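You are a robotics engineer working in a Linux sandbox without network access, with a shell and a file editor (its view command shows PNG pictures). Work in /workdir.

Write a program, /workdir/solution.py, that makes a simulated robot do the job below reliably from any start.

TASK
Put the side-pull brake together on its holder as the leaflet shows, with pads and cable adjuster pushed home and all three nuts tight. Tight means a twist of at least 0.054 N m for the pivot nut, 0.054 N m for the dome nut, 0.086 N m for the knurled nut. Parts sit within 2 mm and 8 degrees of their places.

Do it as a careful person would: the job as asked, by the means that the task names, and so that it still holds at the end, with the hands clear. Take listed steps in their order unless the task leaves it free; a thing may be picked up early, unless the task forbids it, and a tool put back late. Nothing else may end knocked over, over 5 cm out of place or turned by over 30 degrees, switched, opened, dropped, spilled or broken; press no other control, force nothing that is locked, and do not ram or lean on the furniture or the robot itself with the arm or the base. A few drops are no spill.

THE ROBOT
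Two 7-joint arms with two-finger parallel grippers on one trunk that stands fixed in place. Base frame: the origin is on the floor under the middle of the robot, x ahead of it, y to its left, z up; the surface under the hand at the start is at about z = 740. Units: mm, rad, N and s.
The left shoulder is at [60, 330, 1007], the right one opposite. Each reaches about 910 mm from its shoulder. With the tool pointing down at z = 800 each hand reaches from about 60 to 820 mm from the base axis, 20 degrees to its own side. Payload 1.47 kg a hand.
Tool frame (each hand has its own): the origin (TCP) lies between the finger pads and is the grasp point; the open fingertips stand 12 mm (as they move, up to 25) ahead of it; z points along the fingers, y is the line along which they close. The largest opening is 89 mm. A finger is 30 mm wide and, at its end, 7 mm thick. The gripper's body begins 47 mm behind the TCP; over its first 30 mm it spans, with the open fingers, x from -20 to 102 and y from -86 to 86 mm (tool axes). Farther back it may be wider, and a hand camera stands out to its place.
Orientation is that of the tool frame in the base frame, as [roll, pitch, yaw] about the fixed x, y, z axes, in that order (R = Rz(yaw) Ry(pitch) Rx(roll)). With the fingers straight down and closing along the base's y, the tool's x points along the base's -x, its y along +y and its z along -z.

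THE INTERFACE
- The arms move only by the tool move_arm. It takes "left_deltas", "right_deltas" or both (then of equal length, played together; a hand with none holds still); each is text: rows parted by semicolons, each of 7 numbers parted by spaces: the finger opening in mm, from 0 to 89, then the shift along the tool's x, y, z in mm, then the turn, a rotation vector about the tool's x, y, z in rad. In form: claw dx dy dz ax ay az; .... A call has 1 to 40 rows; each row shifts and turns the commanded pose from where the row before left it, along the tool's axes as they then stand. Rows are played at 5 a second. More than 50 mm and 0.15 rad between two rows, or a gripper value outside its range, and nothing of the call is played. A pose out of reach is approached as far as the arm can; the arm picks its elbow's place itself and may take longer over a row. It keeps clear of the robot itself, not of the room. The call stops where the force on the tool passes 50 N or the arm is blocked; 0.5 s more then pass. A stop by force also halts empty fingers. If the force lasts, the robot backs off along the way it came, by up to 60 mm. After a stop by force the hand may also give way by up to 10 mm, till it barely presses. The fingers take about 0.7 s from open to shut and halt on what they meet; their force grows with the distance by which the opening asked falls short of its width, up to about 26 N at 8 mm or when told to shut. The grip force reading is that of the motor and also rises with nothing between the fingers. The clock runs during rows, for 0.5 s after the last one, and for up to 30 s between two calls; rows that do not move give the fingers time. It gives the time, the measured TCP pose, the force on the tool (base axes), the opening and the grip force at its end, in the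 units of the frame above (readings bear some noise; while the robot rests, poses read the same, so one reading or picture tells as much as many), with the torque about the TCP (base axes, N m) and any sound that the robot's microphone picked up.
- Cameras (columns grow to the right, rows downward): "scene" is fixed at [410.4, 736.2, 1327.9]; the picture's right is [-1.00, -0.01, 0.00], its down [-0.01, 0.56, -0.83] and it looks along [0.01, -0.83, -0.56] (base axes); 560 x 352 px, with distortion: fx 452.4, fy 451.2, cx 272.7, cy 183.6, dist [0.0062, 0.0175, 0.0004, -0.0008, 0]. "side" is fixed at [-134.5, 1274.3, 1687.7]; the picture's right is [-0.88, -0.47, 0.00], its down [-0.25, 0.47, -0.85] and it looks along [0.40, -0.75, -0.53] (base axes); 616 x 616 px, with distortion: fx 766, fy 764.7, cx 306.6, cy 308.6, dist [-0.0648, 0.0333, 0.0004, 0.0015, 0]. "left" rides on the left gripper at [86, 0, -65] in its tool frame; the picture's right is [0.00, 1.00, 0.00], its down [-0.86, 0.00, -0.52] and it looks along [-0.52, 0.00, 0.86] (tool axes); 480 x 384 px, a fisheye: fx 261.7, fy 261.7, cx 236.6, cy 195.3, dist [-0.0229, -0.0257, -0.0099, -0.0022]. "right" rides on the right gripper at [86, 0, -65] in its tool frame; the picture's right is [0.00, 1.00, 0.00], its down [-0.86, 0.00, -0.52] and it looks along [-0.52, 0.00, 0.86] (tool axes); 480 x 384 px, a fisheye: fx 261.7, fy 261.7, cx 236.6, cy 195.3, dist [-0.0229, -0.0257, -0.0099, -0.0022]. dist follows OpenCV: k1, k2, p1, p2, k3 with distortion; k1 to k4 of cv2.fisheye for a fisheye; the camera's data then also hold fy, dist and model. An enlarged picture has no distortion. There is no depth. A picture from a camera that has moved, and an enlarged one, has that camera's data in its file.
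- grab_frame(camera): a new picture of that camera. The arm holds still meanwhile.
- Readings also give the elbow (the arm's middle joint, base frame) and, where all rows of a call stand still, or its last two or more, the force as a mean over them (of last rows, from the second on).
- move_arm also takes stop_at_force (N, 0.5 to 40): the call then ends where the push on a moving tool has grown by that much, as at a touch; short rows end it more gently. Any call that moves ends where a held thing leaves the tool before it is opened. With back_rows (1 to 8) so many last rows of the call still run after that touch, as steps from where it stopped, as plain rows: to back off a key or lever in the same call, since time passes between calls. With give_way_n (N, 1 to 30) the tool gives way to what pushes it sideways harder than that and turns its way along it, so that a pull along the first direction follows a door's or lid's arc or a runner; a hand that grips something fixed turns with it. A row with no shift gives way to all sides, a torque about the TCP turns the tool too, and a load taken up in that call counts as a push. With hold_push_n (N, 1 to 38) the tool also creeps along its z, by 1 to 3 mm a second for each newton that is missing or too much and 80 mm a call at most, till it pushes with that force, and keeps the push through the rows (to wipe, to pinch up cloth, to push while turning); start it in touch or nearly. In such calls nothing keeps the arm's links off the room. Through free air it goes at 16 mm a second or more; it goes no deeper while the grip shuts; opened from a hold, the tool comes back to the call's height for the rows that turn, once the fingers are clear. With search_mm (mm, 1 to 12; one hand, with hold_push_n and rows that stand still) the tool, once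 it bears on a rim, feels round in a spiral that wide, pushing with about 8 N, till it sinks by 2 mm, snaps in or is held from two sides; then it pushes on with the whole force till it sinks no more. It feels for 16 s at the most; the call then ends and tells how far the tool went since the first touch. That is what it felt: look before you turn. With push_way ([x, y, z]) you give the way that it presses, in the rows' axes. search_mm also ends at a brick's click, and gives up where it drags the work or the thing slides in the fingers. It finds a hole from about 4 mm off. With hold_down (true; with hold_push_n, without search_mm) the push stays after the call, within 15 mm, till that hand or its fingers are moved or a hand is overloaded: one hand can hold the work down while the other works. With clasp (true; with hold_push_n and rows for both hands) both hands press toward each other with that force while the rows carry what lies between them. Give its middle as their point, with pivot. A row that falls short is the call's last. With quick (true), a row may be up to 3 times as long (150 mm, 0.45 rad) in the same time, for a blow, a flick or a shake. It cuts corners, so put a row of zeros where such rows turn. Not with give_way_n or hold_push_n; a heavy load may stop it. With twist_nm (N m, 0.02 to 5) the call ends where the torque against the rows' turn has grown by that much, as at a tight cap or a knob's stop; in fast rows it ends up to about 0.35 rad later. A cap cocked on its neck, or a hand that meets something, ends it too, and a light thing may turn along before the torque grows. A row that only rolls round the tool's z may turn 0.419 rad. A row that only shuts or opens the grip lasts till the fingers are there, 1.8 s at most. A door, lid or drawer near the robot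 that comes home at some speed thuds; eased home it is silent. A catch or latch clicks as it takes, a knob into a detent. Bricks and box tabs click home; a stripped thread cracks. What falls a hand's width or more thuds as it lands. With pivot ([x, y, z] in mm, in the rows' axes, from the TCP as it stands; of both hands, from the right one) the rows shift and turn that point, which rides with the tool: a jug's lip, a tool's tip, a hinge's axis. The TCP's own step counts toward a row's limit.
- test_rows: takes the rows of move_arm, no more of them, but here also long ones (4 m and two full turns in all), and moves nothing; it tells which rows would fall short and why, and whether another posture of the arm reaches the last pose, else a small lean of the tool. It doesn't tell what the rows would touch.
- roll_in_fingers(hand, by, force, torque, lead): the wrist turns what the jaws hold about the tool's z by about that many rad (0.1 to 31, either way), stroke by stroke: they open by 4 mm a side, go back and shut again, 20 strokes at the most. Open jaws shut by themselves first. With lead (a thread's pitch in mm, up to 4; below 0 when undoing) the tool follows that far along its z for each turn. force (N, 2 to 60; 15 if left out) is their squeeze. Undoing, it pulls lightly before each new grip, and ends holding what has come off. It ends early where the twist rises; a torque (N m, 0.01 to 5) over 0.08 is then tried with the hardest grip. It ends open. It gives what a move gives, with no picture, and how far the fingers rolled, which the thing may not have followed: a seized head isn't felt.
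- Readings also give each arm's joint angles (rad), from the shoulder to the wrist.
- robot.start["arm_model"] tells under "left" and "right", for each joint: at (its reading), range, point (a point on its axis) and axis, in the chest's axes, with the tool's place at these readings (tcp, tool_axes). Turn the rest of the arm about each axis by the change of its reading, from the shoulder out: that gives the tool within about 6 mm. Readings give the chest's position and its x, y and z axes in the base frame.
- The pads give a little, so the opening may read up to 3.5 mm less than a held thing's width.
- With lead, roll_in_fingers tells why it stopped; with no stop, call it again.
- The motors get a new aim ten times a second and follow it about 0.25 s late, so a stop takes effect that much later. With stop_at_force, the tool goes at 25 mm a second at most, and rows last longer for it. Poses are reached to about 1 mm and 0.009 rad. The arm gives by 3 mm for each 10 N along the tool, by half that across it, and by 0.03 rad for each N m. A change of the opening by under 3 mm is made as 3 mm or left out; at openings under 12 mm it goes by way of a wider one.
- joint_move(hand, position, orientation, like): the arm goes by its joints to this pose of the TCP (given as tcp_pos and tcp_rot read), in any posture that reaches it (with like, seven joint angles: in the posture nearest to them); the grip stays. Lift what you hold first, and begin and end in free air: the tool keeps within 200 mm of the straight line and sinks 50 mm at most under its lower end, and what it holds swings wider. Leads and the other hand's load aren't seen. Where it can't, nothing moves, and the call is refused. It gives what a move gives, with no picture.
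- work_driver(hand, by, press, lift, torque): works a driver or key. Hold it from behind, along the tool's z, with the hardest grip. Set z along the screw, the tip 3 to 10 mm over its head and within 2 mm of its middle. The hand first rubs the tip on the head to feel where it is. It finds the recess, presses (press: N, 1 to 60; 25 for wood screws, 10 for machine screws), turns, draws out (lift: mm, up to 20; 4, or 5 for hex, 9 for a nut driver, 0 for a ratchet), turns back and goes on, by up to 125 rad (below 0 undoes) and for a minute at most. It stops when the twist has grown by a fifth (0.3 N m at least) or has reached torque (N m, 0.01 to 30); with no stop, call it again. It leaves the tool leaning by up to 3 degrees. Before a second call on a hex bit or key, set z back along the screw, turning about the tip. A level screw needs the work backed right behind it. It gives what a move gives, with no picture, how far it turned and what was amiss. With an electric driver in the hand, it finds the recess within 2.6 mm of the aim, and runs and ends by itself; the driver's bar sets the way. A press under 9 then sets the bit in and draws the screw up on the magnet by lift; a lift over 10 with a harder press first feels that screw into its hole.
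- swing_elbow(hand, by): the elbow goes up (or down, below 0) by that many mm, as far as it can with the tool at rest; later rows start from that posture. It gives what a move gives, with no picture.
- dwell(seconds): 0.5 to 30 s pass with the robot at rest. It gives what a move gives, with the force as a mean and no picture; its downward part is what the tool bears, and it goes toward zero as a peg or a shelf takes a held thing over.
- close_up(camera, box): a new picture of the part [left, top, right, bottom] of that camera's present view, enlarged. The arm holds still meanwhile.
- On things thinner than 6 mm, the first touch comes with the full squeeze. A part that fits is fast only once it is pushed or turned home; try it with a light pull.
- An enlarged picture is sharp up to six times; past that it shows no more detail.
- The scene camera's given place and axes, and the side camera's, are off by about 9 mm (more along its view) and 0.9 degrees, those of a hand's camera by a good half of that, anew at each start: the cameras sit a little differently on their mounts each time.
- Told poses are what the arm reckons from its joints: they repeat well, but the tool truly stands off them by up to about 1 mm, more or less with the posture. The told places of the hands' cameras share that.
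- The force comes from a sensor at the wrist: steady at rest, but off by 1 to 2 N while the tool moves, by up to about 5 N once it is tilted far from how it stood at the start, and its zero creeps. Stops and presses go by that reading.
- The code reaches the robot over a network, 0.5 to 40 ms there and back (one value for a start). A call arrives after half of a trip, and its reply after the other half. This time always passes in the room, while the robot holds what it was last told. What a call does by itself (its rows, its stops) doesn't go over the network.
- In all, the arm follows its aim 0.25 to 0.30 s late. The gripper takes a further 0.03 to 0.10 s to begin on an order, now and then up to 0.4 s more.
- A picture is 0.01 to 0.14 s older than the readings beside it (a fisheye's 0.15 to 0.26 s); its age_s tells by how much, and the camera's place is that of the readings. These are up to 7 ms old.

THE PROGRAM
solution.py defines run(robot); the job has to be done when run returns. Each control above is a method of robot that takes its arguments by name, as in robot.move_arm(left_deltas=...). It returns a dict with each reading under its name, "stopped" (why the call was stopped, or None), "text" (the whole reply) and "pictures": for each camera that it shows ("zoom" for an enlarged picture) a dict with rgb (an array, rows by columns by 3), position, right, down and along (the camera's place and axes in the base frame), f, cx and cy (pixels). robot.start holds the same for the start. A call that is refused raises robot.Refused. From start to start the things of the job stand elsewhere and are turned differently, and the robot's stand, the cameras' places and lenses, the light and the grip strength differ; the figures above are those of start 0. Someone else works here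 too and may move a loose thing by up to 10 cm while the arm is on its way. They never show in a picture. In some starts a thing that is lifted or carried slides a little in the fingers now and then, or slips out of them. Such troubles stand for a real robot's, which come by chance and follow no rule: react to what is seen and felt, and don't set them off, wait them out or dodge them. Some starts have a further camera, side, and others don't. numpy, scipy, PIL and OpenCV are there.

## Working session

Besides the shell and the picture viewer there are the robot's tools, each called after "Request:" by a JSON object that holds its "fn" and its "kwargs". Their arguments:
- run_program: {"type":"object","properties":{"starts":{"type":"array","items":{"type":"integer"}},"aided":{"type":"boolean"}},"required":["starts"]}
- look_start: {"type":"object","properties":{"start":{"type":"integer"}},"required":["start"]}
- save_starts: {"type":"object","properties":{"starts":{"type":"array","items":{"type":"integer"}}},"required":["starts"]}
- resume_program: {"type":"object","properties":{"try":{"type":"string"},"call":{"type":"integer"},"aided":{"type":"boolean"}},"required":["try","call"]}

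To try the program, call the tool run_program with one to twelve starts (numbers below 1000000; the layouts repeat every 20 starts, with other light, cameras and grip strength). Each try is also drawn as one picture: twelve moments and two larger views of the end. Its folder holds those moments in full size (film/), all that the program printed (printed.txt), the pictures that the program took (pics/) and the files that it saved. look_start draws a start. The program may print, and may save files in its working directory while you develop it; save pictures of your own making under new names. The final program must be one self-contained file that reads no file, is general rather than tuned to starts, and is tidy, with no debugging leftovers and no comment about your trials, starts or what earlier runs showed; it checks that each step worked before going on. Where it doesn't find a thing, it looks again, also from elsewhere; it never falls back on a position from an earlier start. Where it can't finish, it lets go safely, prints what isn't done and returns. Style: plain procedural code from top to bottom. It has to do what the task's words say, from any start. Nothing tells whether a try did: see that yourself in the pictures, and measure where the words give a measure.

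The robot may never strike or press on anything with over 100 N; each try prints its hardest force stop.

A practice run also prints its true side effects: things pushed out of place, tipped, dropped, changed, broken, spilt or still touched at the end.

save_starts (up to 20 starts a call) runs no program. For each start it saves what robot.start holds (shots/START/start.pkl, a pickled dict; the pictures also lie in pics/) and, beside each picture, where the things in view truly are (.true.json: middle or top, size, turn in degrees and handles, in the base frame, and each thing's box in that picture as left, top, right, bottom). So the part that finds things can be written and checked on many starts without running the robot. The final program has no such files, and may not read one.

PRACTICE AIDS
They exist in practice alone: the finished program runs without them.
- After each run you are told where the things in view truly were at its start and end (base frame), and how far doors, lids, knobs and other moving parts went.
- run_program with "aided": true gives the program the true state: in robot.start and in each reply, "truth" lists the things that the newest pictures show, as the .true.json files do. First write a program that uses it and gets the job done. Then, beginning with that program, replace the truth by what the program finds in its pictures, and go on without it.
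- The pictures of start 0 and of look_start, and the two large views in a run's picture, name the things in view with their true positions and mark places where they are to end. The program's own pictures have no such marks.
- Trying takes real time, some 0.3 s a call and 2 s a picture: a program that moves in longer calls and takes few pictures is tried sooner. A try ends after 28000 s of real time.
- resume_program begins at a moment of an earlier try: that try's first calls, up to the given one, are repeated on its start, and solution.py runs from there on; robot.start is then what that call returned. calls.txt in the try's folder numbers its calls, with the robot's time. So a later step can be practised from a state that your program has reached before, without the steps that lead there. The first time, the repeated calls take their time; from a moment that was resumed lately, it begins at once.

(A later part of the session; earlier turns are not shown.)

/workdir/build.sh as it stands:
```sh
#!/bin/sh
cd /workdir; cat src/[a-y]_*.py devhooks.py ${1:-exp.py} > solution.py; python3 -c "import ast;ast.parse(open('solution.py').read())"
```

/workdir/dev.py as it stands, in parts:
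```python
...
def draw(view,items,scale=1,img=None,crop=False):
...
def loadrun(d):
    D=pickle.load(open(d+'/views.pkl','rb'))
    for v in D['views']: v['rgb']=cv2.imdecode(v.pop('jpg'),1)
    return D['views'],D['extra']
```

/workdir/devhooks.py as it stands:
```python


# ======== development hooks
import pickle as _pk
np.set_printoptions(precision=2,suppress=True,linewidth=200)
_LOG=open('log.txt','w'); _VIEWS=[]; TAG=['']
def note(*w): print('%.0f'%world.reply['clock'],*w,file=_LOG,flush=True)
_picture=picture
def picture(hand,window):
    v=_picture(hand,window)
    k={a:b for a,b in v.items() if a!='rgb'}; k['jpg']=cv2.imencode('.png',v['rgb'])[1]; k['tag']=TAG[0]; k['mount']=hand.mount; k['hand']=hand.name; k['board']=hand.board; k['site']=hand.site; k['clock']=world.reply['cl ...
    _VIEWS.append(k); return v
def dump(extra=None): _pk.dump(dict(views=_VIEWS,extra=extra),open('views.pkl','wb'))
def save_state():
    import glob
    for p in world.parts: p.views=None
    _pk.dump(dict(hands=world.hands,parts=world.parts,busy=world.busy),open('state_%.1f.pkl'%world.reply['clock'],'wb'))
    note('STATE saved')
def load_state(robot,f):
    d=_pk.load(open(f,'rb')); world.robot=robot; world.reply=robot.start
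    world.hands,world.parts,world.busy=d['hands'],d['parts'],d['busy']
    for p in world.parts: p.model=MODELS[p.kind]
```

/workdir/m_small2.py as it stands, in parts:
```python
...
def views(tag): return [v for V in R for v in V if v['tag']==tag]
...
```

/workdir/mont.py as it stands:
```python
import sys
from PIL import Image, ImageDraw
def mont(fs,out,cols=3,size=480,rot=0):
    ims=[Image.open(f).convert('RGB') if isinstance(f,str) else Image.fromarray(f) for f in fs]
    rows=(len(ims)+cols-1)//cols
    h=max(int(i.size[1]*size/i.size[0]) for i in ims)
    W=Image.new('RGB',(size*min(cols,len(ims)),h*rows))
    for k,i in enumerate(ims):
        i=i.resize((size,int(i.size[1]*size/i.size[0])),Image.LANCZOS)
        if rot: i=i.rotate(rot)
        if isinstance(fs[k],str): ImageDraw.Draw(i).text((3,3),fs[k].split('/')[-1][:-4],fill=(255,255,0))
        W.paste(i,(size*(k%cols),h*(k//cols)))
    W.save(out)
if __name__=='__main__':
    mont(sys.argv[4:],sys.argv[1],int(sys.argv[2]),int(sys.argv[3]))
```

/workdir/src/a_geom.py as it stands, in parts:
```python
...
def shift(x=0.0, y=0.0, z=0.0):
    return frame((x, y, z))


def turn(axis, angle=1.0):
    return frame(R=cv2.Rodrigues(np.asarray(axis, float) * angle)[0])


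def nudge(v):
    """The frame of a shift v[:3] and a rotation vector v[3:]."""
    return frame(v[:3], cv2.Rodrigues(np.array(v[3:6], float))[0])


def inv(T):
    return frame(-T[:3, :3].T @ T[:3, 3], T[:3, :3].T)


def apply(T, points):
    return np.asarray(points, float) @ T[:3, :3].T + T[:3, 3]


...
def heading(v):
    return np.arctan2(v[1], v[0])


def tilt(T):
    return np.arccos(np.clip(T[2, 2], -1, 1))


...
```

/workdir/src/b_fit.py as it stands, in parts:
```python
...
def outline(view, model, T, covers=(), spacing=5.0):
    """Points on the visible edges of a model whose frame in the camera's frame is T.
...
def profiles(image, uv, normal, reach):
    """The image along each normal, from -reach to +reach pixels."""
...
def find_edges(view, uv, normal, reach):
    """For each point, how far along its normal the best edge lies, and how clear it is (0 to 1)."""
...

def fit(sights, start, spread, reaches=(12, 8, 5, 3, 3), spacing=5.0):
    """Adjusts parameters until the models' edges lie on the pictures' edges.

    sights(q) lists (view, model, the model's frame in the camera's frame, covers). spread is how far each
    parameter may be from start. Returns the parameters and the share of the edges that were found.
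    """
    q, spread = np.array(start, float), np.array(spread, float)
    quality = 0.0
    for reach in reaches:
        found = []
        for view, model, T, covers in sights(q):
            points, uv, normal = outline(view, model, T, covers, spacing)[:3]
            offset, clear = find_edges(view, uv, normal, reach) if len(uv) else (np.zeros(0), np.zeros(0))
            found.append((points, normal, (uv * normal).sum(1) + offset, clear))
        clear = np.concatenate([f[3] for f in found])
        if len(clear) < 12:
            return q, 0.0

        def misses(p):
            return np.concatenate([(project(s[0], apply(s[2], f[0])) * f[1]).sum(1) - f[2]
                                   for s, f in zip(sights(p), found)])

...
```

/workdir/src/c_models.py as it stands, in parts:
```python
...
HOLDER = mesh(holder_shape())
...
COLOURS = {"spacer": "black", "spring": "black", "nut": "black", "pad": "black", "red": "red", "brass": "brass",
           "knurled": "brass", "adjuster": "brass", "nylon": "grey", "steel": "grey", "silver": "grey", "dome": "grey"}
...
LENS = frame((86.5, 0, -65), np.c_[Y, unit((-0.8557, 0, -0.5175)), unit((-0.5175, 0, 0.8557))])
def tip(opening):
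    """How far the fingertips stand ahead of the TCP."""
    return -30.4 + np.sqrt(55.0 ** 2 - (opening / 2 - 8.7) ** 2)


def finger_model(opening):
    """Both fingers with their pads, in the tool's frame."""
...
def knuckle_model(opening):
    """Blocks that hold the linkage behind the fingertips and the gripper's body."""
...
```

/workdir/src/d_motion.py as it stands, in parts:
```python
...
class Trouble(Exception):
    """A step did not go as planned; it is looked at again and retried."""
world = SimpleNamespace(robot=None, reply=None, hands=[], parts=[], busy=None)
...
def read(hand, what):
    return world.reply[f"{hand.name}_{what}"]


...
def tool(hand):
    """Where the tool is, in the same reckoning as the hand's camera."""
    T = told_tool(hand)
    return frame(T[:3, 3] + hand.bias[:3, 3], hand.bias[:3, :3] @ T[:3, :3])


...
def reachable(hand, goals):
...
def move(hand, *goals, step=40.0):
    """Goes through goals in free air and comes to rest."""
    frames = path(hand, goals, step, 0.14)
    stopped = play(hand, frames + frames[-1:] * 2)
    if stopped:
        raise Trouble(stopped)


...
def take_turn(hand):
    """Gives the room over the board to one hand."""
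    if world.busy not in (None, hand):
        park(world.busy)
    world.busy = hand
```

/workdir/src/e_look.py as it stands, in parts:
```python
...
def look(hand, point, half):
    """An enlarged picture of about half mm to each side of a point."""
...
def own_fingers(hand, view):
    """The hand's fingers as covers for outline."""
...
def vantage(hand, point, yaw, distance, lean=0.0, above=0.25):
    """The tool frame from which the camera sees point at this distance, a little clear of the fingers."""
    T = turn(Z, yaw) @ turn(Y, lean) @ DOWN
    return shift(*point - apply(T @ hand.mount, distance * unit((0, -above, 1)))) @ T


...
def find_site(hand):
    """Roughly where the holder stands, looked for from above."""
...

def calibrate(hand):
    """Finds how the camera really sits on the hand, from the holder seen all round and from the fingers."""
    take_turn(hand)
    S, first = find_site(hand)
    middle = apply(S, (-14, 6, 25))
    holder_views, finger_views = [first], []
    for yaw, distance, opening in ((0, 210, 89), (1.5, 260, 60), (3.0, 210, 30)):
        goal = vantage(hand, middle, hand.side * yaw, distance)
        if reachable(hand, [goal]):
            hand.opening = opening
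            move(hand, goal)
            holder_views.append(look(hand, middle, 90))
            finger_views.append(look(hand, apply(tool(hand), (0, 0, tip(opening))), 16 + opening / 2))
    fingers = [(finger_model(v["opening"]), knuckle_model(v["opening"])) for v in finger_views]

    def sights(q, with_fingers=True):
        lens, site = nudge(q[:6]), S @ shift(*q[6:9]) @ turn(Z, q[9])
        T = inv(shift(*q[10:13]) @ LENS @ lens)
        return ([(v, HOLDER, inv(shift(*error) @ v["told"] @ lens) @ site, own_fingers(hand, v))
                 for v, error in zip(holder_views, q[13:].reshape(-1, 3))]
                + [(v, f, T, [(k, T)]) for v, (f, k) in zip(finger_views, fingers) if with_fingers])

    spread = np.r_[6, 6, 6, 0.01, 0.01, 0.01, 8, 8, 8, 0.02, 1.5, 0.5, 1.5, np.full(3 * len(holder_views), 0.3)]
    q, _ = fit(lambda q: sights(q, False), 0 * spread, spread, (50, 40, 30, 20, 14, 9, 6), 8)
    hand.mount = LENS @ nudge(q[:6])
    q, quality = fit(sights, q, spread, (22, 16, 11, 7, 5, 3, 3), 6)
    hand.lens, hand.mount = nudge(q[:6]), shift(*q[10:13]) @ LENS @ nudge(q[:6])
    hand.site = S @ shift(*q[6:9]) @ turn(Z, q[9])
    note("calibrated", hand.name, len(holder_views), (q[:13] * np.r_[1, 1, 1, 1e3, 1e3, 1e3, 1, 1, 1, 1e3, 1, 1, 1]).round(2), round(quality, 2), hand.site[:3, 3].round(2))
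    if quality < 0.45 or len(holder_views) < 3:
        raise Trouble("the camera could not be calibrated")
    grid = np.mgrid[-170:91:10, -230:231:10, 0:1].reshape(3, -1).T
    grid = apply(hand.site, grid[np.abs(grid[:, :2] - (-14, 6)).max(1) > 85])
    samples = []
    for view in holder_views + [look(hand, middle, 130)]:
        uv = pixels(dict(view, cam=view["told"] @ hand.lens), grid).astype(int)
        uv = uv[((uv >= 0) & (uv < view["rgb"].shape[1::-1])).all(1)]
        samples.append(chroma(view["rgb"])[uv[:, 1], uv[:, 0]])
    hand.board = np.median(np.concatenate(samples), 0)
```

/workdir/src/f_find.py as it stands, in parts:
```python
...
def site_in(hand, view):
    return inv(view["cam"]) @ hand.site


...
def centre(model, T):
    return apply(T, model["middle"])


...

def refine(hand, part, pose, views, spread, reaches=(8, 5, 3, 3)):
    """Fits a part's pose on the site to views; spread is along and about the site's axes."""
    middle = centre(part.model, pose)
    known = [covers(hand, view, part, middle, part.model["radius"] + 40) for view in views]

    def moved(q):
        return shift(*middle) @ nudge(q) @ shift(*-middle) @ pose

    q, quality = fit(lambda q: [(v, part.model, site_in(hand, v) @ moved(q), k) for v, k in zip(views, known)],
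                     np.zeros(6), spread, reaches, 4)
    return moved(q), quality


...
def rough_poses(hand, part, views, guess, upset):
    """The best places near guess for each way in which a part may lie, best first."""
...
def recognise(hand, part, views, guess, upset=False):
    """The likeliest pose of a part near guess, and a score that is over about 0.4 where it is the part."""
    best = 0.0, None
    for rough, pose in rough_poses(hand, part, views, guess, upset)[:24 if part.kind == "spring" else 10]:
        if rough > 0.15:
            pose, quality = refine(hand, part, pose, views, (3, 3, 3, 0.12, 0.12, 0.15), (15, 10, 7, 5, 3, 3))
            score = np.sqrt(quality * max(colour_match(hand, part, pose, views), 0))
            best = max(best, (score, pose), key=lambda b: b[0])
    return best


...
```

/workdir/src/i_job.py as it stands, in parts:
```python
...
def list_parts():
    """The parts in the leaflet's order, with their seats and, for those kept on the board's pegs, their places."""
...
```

Request:
{"fn": "run_program", "kwargs": {"starts": [2]}}

```text
start 2: the program crashed; ended at 167 s after 138 calls; force stops 0; side effects: none; picture: runs/012_start2/film.png
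truly, at the start (base frame, mm): pivot spacer middle [634.0, 170.0, 753.0], turned 36.0 degrees; return spring middle [585.0, 170.0, 760.0], turned -90.0 degrees; brass washer middle [520.0, 245.0, 758.0], turned -90.0 degrees; red brake arm middle [590.0, -148.0, 759.0], turned -24.0 degrees; nylon washer middle [520.0, 200.0, 758.0], turned -90.0 degrees; silver brake arm middle [414.0, -212.0, 751.0], turned 6.0 degrees; brass washer middle [520.0, 155.0, 758.0], turned -90.0 degrees; brake pad middle [344.0, 96.0, 761.0], turned -37.0 degrees; brake pad middle [516.0, 124.0, 770.0], turned -23.0 degrees; cable adjuster middle [392.0, 245.0, 755.0], turned -90.0 degrees; cable washer middle [460.0, 155.0, 758.0], turned -90.0 degrees; pivot nut middle [460.0, 245.0, 759.0], turned -90.0 degrees; dome nut middle [460.0, 200.0, 762.0], turned -90.0 degrees; knurled nut middle [430.0, 9.0, 753.0], turned 36.0 degrees; brake holder middle [521.0, 36.0, 779.0], turned -90.0 degrees; brake board middle [495.0, 30.0, 758.0], turned -90.0 degrees
truly, at the end (base frame, mm): pivot spacer middle [634.0, 170.0, 753.0], turned 36.0 degrees; return spring middle [585.0, 170.0, 760.0], turned -90.0 degrees; brass washer middle [520.0, 245.0, 758.0], turned -90.0 degrees; red brake arm middle [590.0, -148.0, 759.0], turned -24.0 degrees; nylon washer middle [520.0, 200.0, 758.0], turned -90.0 degrees; silver brake arm middle [414.0, -212.0, 751.0], turned 6.0 degrees; brass washer middle [520.0, 155.0, 758.0], turned -90.0 degrees; brake pad middle [344.0, 96.0, 761.0], turned -37.0 degrees; brake pad middle [516.0, 124.0, 770.0], turned -23.0 degrees; cable adjuster middle [392.0, 245.0, 755.0], turned -90.0 degrees; cable washer middle [460.0, 155.0, 758.0], turned -90.0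 degrees; pivot nut middle [460.0, 245.0, 759.0], turned -90.0 degrees; dome nut middle [460.0, 200.0, 762.0], turned -90.0 degrees; knurled nut middle [430.0, 9.0, 753.0], turned 36.0 degrees; brake holder middle [521.0, 36.0, 779.0], turned -90.0 degrees; brake board middle [495.0, 30.0, 758.0], turned -90.0 degrees
Traceback (most recent call last):
  File "solution.py", line 1345, in run
    pick(plan,part); lower_onto_pin(plan,part,BOLT_TOP); let_go(plan.hand,plan.gap,45)
    ~~~~^^^^^^^^^^^
  File "solution.py", line 1218, in pick
    raise Trouble(f"the {part.name} is not in the fingers")
<run_path>.Trouble: the pivot spacer is not in the fingers
```

```bash
cd /workdir; cat runs/012_start2/log.txt | sed 's/np.float64//g' | cut -c1-200
```

```text
14 calibrated right 4 [ 2.18 -0.07  3.99  0.81 -3.18 -1.29  1.14  0.5  -2.79 -0.05 -0.16  0.06  0.36] 0.76 [533.68  29.01 749.25]
35 examined [  77. -163.    5.] [('red', (0.49))]
48 examined [-110. -223.    5.] [('silver', (0.72))]
60 examined [ 178. -211.    5.] [('pad', (0.25)), ('spacer', (0.2))]
71 examined [  44. -250.    5.] [('pad', 0.0), ('spacer', (0.19))]
80 examined [-105.  -20.    5.] [('knurled', (0.71))]
97 calibrated left 4 [-3.1   4.4   5.5  -0.66 -0.85 -0.16  6.34 -3.4  -1.65 -1.84 -0.2  -0.13  0.2 ] 0.65 [535.4   30.91 764.56]
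124 examined [-10.  91.   5.] [('pad', (0.75)), ('spacer', (0.36))]
135 examined [ 99. 141.   5.] [('pad', (0.38)), ('spacer', (0.65))]
146 examined [-189.   66.    5.] [('pad', (0.61))]
146 pivot spacer (array([631.6, 169.4, 753.3]), 0)
146 return spring (array([584.1, 169. , 760.3]), 0)
146 first brass washer (array([518.6, 154. , 758.3]), 0)
146 red arm (array([ 588.9, -148.7,  765.5]), 24)
146 nylon washer (array([518.6, 199. , 758.3]), 0)
146 silver arm (array([ 412.5, -213.6,  750. ]), 14)
146 second brass washer (array([518.6, 244. , 758.3]), 0)
146 pivot nut (array([458.6, 244. , 759.8]), 0)
146 dome nut (array([458.6, 199. , 762.8]), 0)
146 red arm's pad (array([514.1, 123.6, 770.3]), 0)
146 silver arm's pad (array([341.5,  94.9, 761.3]), 0)
146 cable adjuster (array([390.7, 243.9, 755.8]), 0)
146 cable washer (array([458.6, 154. , 758.3]), 0)
146 knurled nut (array([428.4,   8.1, 753.3]), 0)
146 PLAN pivot spacer left 0.0 26 [ 0.   0.  26.1] yaws 0.27 1.57 18.0
156 hover pivot spacer 0.54 [-2.2  0.5 -0. ] 42
163 reached False [-0.33 -0.41 -0.34] [-0.2, 0.2, 0.0]
164 closed 0.0 18 22.8 [-0.1, 0.3, 0.2]
```

```bash
cd /workdir; cat > t2.py <<'EOF'
exec(open('/workdir/dev.py').read())
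V,T=loadrun(sys.argv[1]); W=[v for v in V if v['hand']==sys.argv[2]]
k=[i for i,v in enumerate(W) if v['site'] is not None][0]; v=W[k]
hand=SimpleNamespace(mount=v['mount']); lens=inv(v['told'])@v['cam']
ims=[]
for i in (k-7,k-6,k-4,k-2):
    w=W[i]; ims.append(draw(w,[(HOLDER,inv(w['told']@lens)@v['site'],own_fingers(hand,w))],1))
for i in (k-5,k-3,k-1):
    w=W[i]; T=inv(hand.mount); ims.append(draw(w,[(finger_model(w['opening']),T,[(knuckle_model(w['opening']),T)])],1))
mont(ims,'pics/a.png',4,400)
EOF
python3 t2.py runs/012_start2 left
```

```text
(no output)
```

View /workdir/pics/a.png

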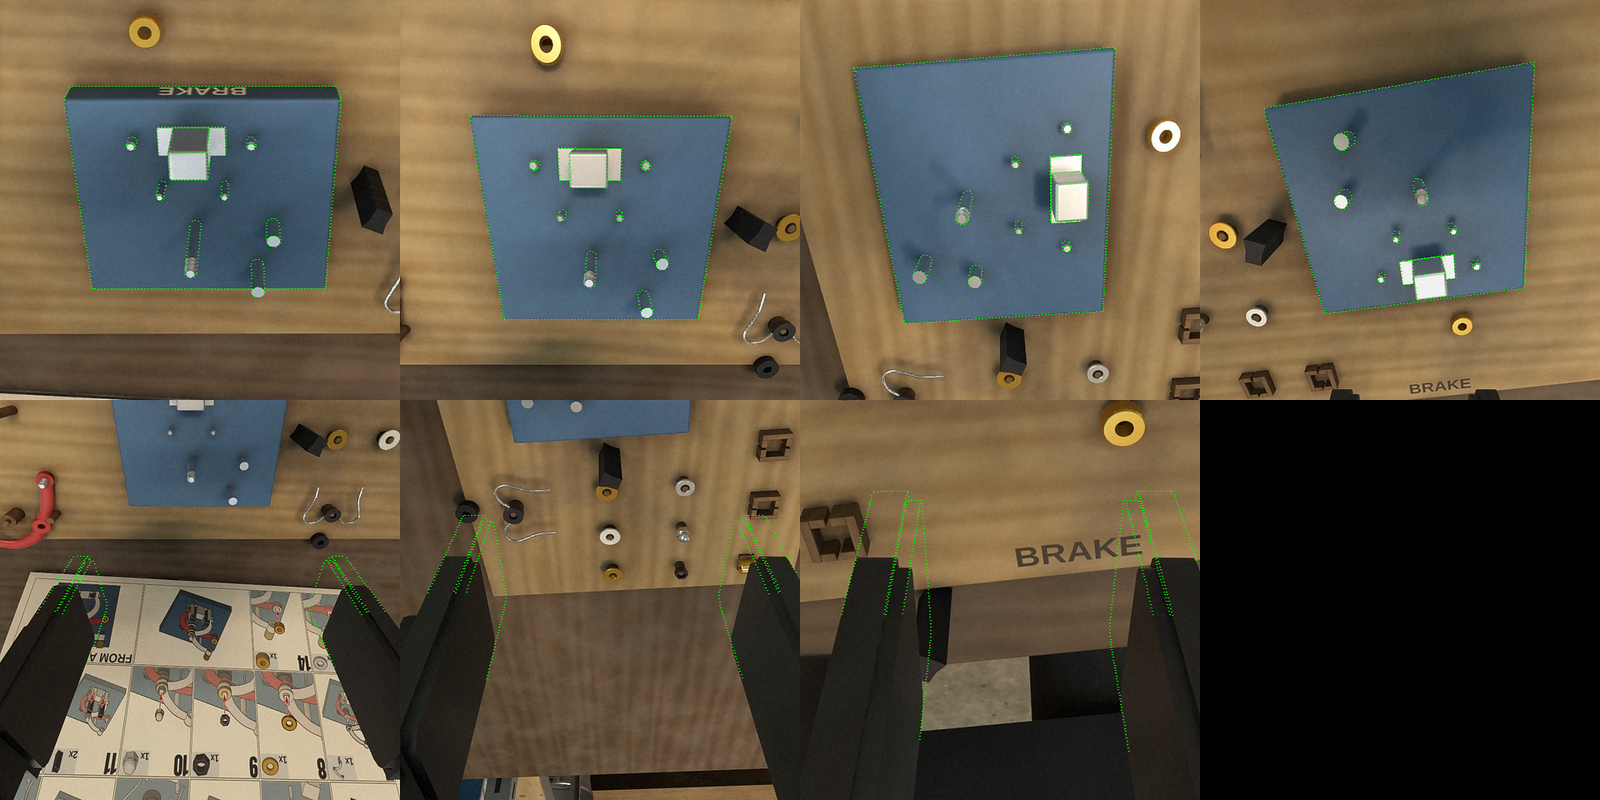

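```bash
cd /workdir; python3 - <<'EOF'
s=open('src/e_look.py').read()
a=s.index('def calibrate(hand):'); b=s.index('    grid = np.mgrid[-170')
s=s[:a]+'''def calibrate(hand):
    """Finds how the camera really sits on the hand, from the holder seen all round and from the fingers."""
    take_turn(hand)
    S, first = find_site(hand)
    middle = apply(S, (-14, 6, 25))
    holder_views, finger_views = [first], []
    for yaw, distance, opening in ((0, 210, 89), (1.5, 260, 60), (3.0, 210, 30)):
        goal = vantage(hand, middle, hand.side * yaw, distance)
        if reachable(hand, [goal]):
            hand.opening = opening
            move(hand, goal)
            holder_views.append(look(hand, middle, 90))
            finger_views.append(look(hand, apply(tool(hand), (0, 0, tip(opening))), 18 + opening / 2))
    if len(finger_views) < 2:
        raise Trouble("the holder could not be seen from all round")
    fingers = [(finger_model(v["opening"]), knuckle_model(v["opening"])) for v in finger_views]

    # The parameters: the camera's error (6), the site's (4), the fingers' (3) and that of each posture (3 each).
    def holder_sights(q):
        site = S @ shift(*q[6:9]) @ turn(Z, q[9])
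        return [(v, HOLDER, inv(shift(*error) @ v["told"] @ nudge(q[:6])) @ site, own_fingers(hand, v))
                for v, error in zip(holder_views, q[13:].reshape(-1, 3))]

    def finger_sights(q):
        T = inv(shift(*q[10:13]) @ LENS @ nudge(q[:6]))
        return [(v, f, T, [(k, T)]) for v, (f, k) in zip(finger_views, fingers)]

    spread = np.r_[8, 8, 8, 0.01, 0.01, 0.01, 10, 10, 10, 0.02, 1.5, 0.5, 1.5, np.full(3 * len(holder_views), 0.3)]
    q, _ = fit(holder_sights, 0 * spread, spread, (60, 45, 30, 20, 14, 9, 6), 8)
    # Turning about the upright leaves the camera's height on the hand open; only the fingers show it.
    higher = np.zeros(len(q))
    higher[:3], higher[8] = -LENS[2, :3], 1
    tries = [fit(lambda h: finger_sights(q + h * higher), [start], [4], (14, 9, 6), 8) for start in range(-32, 33, 4)]
    q = q + max(tries, key=lambda t: t[1])[0] * higher
    hand.mount = LENS @ nudge(q[:6])
    q, quality = fit(lambda q: holder_sights(q) + finger_sights(q), q, spread, (16, 11, 7, 5, 3, 3), 6)
    quality = min(quality, fit(finger_sights, q, 1e-3 * spread, (3,))[1])
    note("calibrated", hand.name, len(holder_views), (q[:13] * np.r_[1, 1, 1, 1e3, 1e3, 1e3, 1, 1, 1, 1e3, 1, 1, 1]).round(1), round(quality, 2), (S @ shift(*q[6:9]))[:3, 3].round(2))
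    if quality < 0.35:
        raise Trouble("the camera could not be calibrated")
    hand.lens, hand.mount = nudge(q[:6]), shift(*q[10:13]) @ LENS @ nudge(q[:6])
    hand.site = S @ shift(*q[6:9]) @ turn(Z, q[9])
'''+s[b:]
open('src/e_look.py','w').write(s)
s=open('devhooks.py').read()
s=s.replace("def note(*w): print('%.0f'%world.reply['clock'],*w,file=_LOG,flush=True)","np.set_printoptions(legacy='1.25')\ndef note(*w): print('%.0f'%world.reply['clock'],*w,file=_LOG,flush=True)")
open('devhooks.py','w').write(s)
EOF
cat > t7.py <<'EOF'
exec(open('/workdir/dev.py').read())
V,T=loadrun('runs/012_start2'); world.parts=list_parts()
vs=V[13:15]; v=vs[0]; hand=SimpleNamespace(mount=v['mount'],site=v['site'],board=v['board']); part=world.parts[3]
R=rough_poses(hand,part,vs,np.array([77,-163,5.]),False)
for r,P in R[:10]:
    Q,ql=refine(hand,part,P,vs,(3, 3, 3, 0.12, 0.12, 0.15), (15, 10, 7, 5, 3, 3))
    print(round(r,2),centre(part.model,P),round(tilt(P)*57.3),round(heading(P[:3,0])*57.3),'->',round(ql,2),centre(part.model,Q),round(tilt(Q)*57.3))
sc,P=recognise(hand,part,vs,np.array([77,-163,5.]))
mont([draw(v,[(part.model,site_in(hand,v)@P)],1) for v in vs],'pics/a.png',2,480)
EOF
python3 t7.py
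```

```text
0.66 [  49.84 -176.06   23.16] 30 56 -> 0.33 [  51.04 -176.52   17.43] 25
0.65 [  49.84 -173.24   19.4 ] 30 75 -> 0.32 [  50.92 -173.37   15.46] 30
0.64 [  55.48 -176.06   20.91] 30 79 -> 0.36 [  55.51 -177.39   15.21] 25
0.64 [  49.84 -176.06   14.53] 15 74 -> 0.36 [  52.08 -176.88   13.63] 16
0.63 [  52.66 -176.06   18.61] 15 76 -> 0.33 [  53.34 -176.68   15.65] 21
0.62 [  49.84 -176.06   15.37] 15 75 -> 0.34 [  51.26 -177.59   14.5 ] 12
0.62 [  55.48 -178.88   20.17] 15 59 -> 0.32 [  55.91 -178.75   14.61] 22
0.61 [  49.84 -176.06    8.06] 30 78 -> 0.26 [  51.79 -175.33    8.65] 36
0.61 [  47.03 -176.06   27.22] 30 57 -> 0.27 [  46.56 -176.4    25.44] 31
0.6 [  55.48 -184.52   15.46] 0 60 -> 0.21 [  54.55 -183.55   17.15] 2
```

View /workdir/pics/a.png

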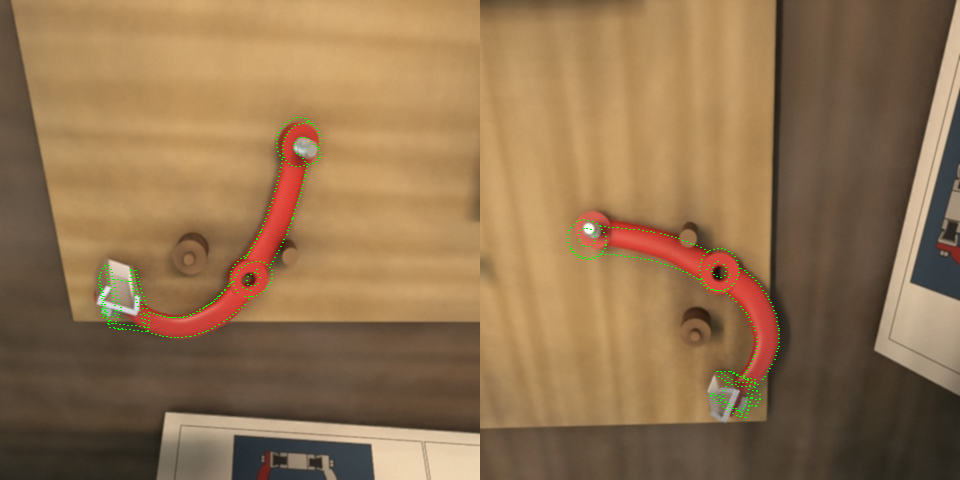

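```bash
cd /workdir; python3 - <<'EOF'
s=open('src/b_fit.py').read()
s=s.replace('''def fit(sights, start, spread, reaches=(12, 8, 5, 3, 3), spacing=5.0):''','''def find_borders(share, uv, normal, reach):
    """As find_edges, for where a map of shares falls from high inside to low outside."""
    line = profiles(share, uv, normal, reach + 4)
    fall = sum(line[:, 4 - k:line.shape[1] - 4 - k] - line[:, 4 + k:line.shape[1] - 4 + k] for k in (1, 2, 3, 4)) / 4
    steps = np.arange(-reach, reach + 1)
    k = (fall * np.exp(-0.5 * (steps / reach) ** 2)).argmax(1)
    return steps[k], np.clip(1.5 * fall[np.arange(len(k)), k], 0, 1)


def fit(sights, start, spread, reaches=(12, 8, 5, 3, 3), spacing=5.0, colour=None):''')
s=s.replace('''    parameter may be from start. Returns''','''    parameter may be from start. With colour, silhouettes are laid on the borders of that map of the views.
    Returns''')
s=s.replace('''            points, uv, normal = outline(view, model, T, covers, spacing)[:3]
            offset, clear = find_edges(view, uv, normal, reach) if len(uv) else (np.zeros(0), np.zeros(0))
''','''            points, uv, normal, rim = outline(view, model, T, covers, spacing)[:4]
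            if len(uv) == 0:
                offset = clear = np.zeros(0)
            elif colour:
                offset, clear = find_borders(view[colour], uv, normal, reach)
                clear = clear * rim
            else:
                offset, clear = find_edges(view, uv, normal, reach)
''')
open('src/b_fit.py','w').write(s)
s=open('src/f_find.py').read()
s=s.replace('''def refine(hand, part, pose, views, spread, reaches=(8, 5, 3, 3)):
    """Fits a part's pose on the site to views; spread is along and about the site's axes."""''','''def refine(hand, part, pose, views, spread, reaches=(8, 5, 3, 3), colour=None):
    """Fits a part's pose on the site to views; spread is along and about the site's axes."""''')
s=s.replace("np.zeros(6), spread, reaches, 4)\n    return moved(q), quality","np.zeros(6), spread, reaches, 7 if colour else 4, colour)\n    return moved(q), quality")
s=s.replace('''            pose, quality = refine(hand, part, pose, views, (3, 3, 3, 0.12, 0.12, 0.15), (15, 10, 7, 5, 3, 3))
''','''            spread = (4, 4, 4, 0.2, 0.2, 0.2)
            if part.kind != "spring":
                pose, _ = refine(hand, part, pose, views, spread, (26, 18, 12, 8), COLOURS[part.kind])
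            pose, quality = refine(hand, part, pose, views, spread, (16, 11) * (part.kind == "spring") + (7, 5, 3, 3))
''')
open('src/f_find.py','w').write(s)
s=open('t5.py').read()
s=s.replace("site=v['site'],","site=shift(z=-1.2)@v['site'],")
open('t5.py','w').write(s)
EOF
python3 t7.py | tail -1; python3 t5.py runs/009* runs/010*
```

```text
0.6 [  55.48 -184.52   15.46] 0 60 -> 0.21 [  54.55 -183.55   17.15] 2
009_start5 red 0.71 q0.66 dc [1.27 0.71 1.01] yaw 89/91 tilt 16/16 low -7.9 1.3s 
009_start5 silver 0.68 q0.65 dc [1.67 0.88 0.43] yaw -153/-158 tilt 29/28 low -9.1 1.4s 
009_start5 pad 0.72 q0.58 dc [1.2  0.51 0.45] yaw -175/-176 tilt 1/0 low 0.1 0.6s 
009_start5 spacer 0.78 q0.73 dc [ 0.39 -1.23  0.69] yaw 88/5 tilt 54/52 low -9.5 0.3s 
009_start5 pad 0.67 q0.59 dc [ 0.52 -0.93  0.23] yaw 12/12 tilt 0/0 low -9.4 0.5s 
009_start5 knurled 0.77 q0.67 dc [ 0.22 -0.6  -0.07] yaw -95/-125 tilt 2/0 low -1.0 0.4s 
009_start7 red 0.71 q0.61 dc [-0.57 -0.62  1.47] yaw -0/0 tilt 7/7 low -8.3 1.3s 
009_start7 silver 0.75 q0.68 dc [ 0.32 -1.03  0.7 ] yaw 123/116 tilt 30/30 low -9.3 1.4s 
009_start7 spacer 0.43 q0.29 dc [-0.23  0.03 -4.13] yaw 1/92 tilt 48/90 low -12.9 0.4s 
009_start7 pad 0.53 q0.42 dc [ 0.38  0.41 -3.16] yaw -110/-110 tilt 90/90 low -11.9 0.6s 
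009_start7 pad 0.72 q0.56 dc [-0.83  0.3  -0.73] yaw 144/144 tilt 0/0 low -0.2 0.6s 
009_start7 knurled 0.63 q0.49 dc [-0.32  0.19 -1.24] yaw -88/17 tilt 11/0 low -2.1 0.3s 
010_start0 red 0.72 q0.67 dc [-0.61  0.25  0.69] yaw 41/42 tilt 7/8 low -9.2 1.2s 
010_start0 silver 0.72 q0.63 dc [-1.22 -0.65 -0.22] yaw -100/-99 tilt 0/1 low -1.4 1.2s 
010_start0 pad 0.67 q0.59 dc [-0.71 -0.17  0.31] yaw 127/128 tilt 0/0 low -9.0 0.5s 
010_start0 spacer 0.71 q0.80 dc [ 0.64 -0.6   3.17] yaw -89/47 tilt 2/0 low 3.4 0.3s 
010_start0 pad 0.75 q0.62 dc [ 0.45 -0.67  1.78] yaw 28/28 tilt 0/0 low 2.3 0.5s 
010_start0 knurled 0.70 q0.57 dc [ 0.09 -0.54  1.  ] yaw -87/-174 tilt 3/0 low 1.2 0.3s 
010_start11 red 0.73 q0.66 dc [-0.61  0.44 -2.2 ] yaw -59/-58 tilt 17/17 low -1.8 1.4s 
010_start11 silver 0.73 q0.69 dc [-0.52  0.61 -1.76] yaw -6/-7 tilt 14/14 low -10.8 1.3s 
010_start11 knurled 0.75 q0.63 dc [-0.09  0.26 -1.88] yaw -91/162 tilt 3/0 low -1.7 0.3s 
010_start11 spacer 0.66 q0.76 dc [ 1.29 -0.53 -0.74] yaw -88/2 tilt 90/90 low -9.5 0.3s 
010_start11 pad 0.57 q0.44 dc [ 1.09 -0.11 -1.22] yaw -73/-73 tilt 90/90 low -10.3 0.5s 
010_start11 pad 0.72 q0.58 dc [ 1.18  0.27 -0.33] yaw 68/68 tilt 0/0 low -0.1 0.5s 
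010_start3 red 0.77 q0.72 dc [-0.11 -0.6   0.81] yaw -90/-90 tilt 0/0 low -0.3 1.2s 
010_start3 silver 0.70 q0.62 dc [-1.13 -0.13  0.42] yaw -98/-101 tilt 23/23 low -0.6 1.4s 
010_start3 pad 0.72 q0.61 dc [-0.34 -0.11  0.17] yaw -47/-47 tilt 0/0 low -0.8 0.5s 
010_start3 knurled 0.71 q0.58 dc [-0.21 -0.24  0.29] yaw -90/-141 tilt 5/0 low -1.4 0.3s 
010_start3 spacer 0.66 q0.68 dc [-0.19  0.52 -2.71] yaw -92/-110 tilt 2/0 low -9.6 0.3s 
010_start3 pad 0.53 q0.57 dc [-0.69  0.4  -2.76] yaw -168/-168 tilt 0/0 low -9.4 0.5s 
```

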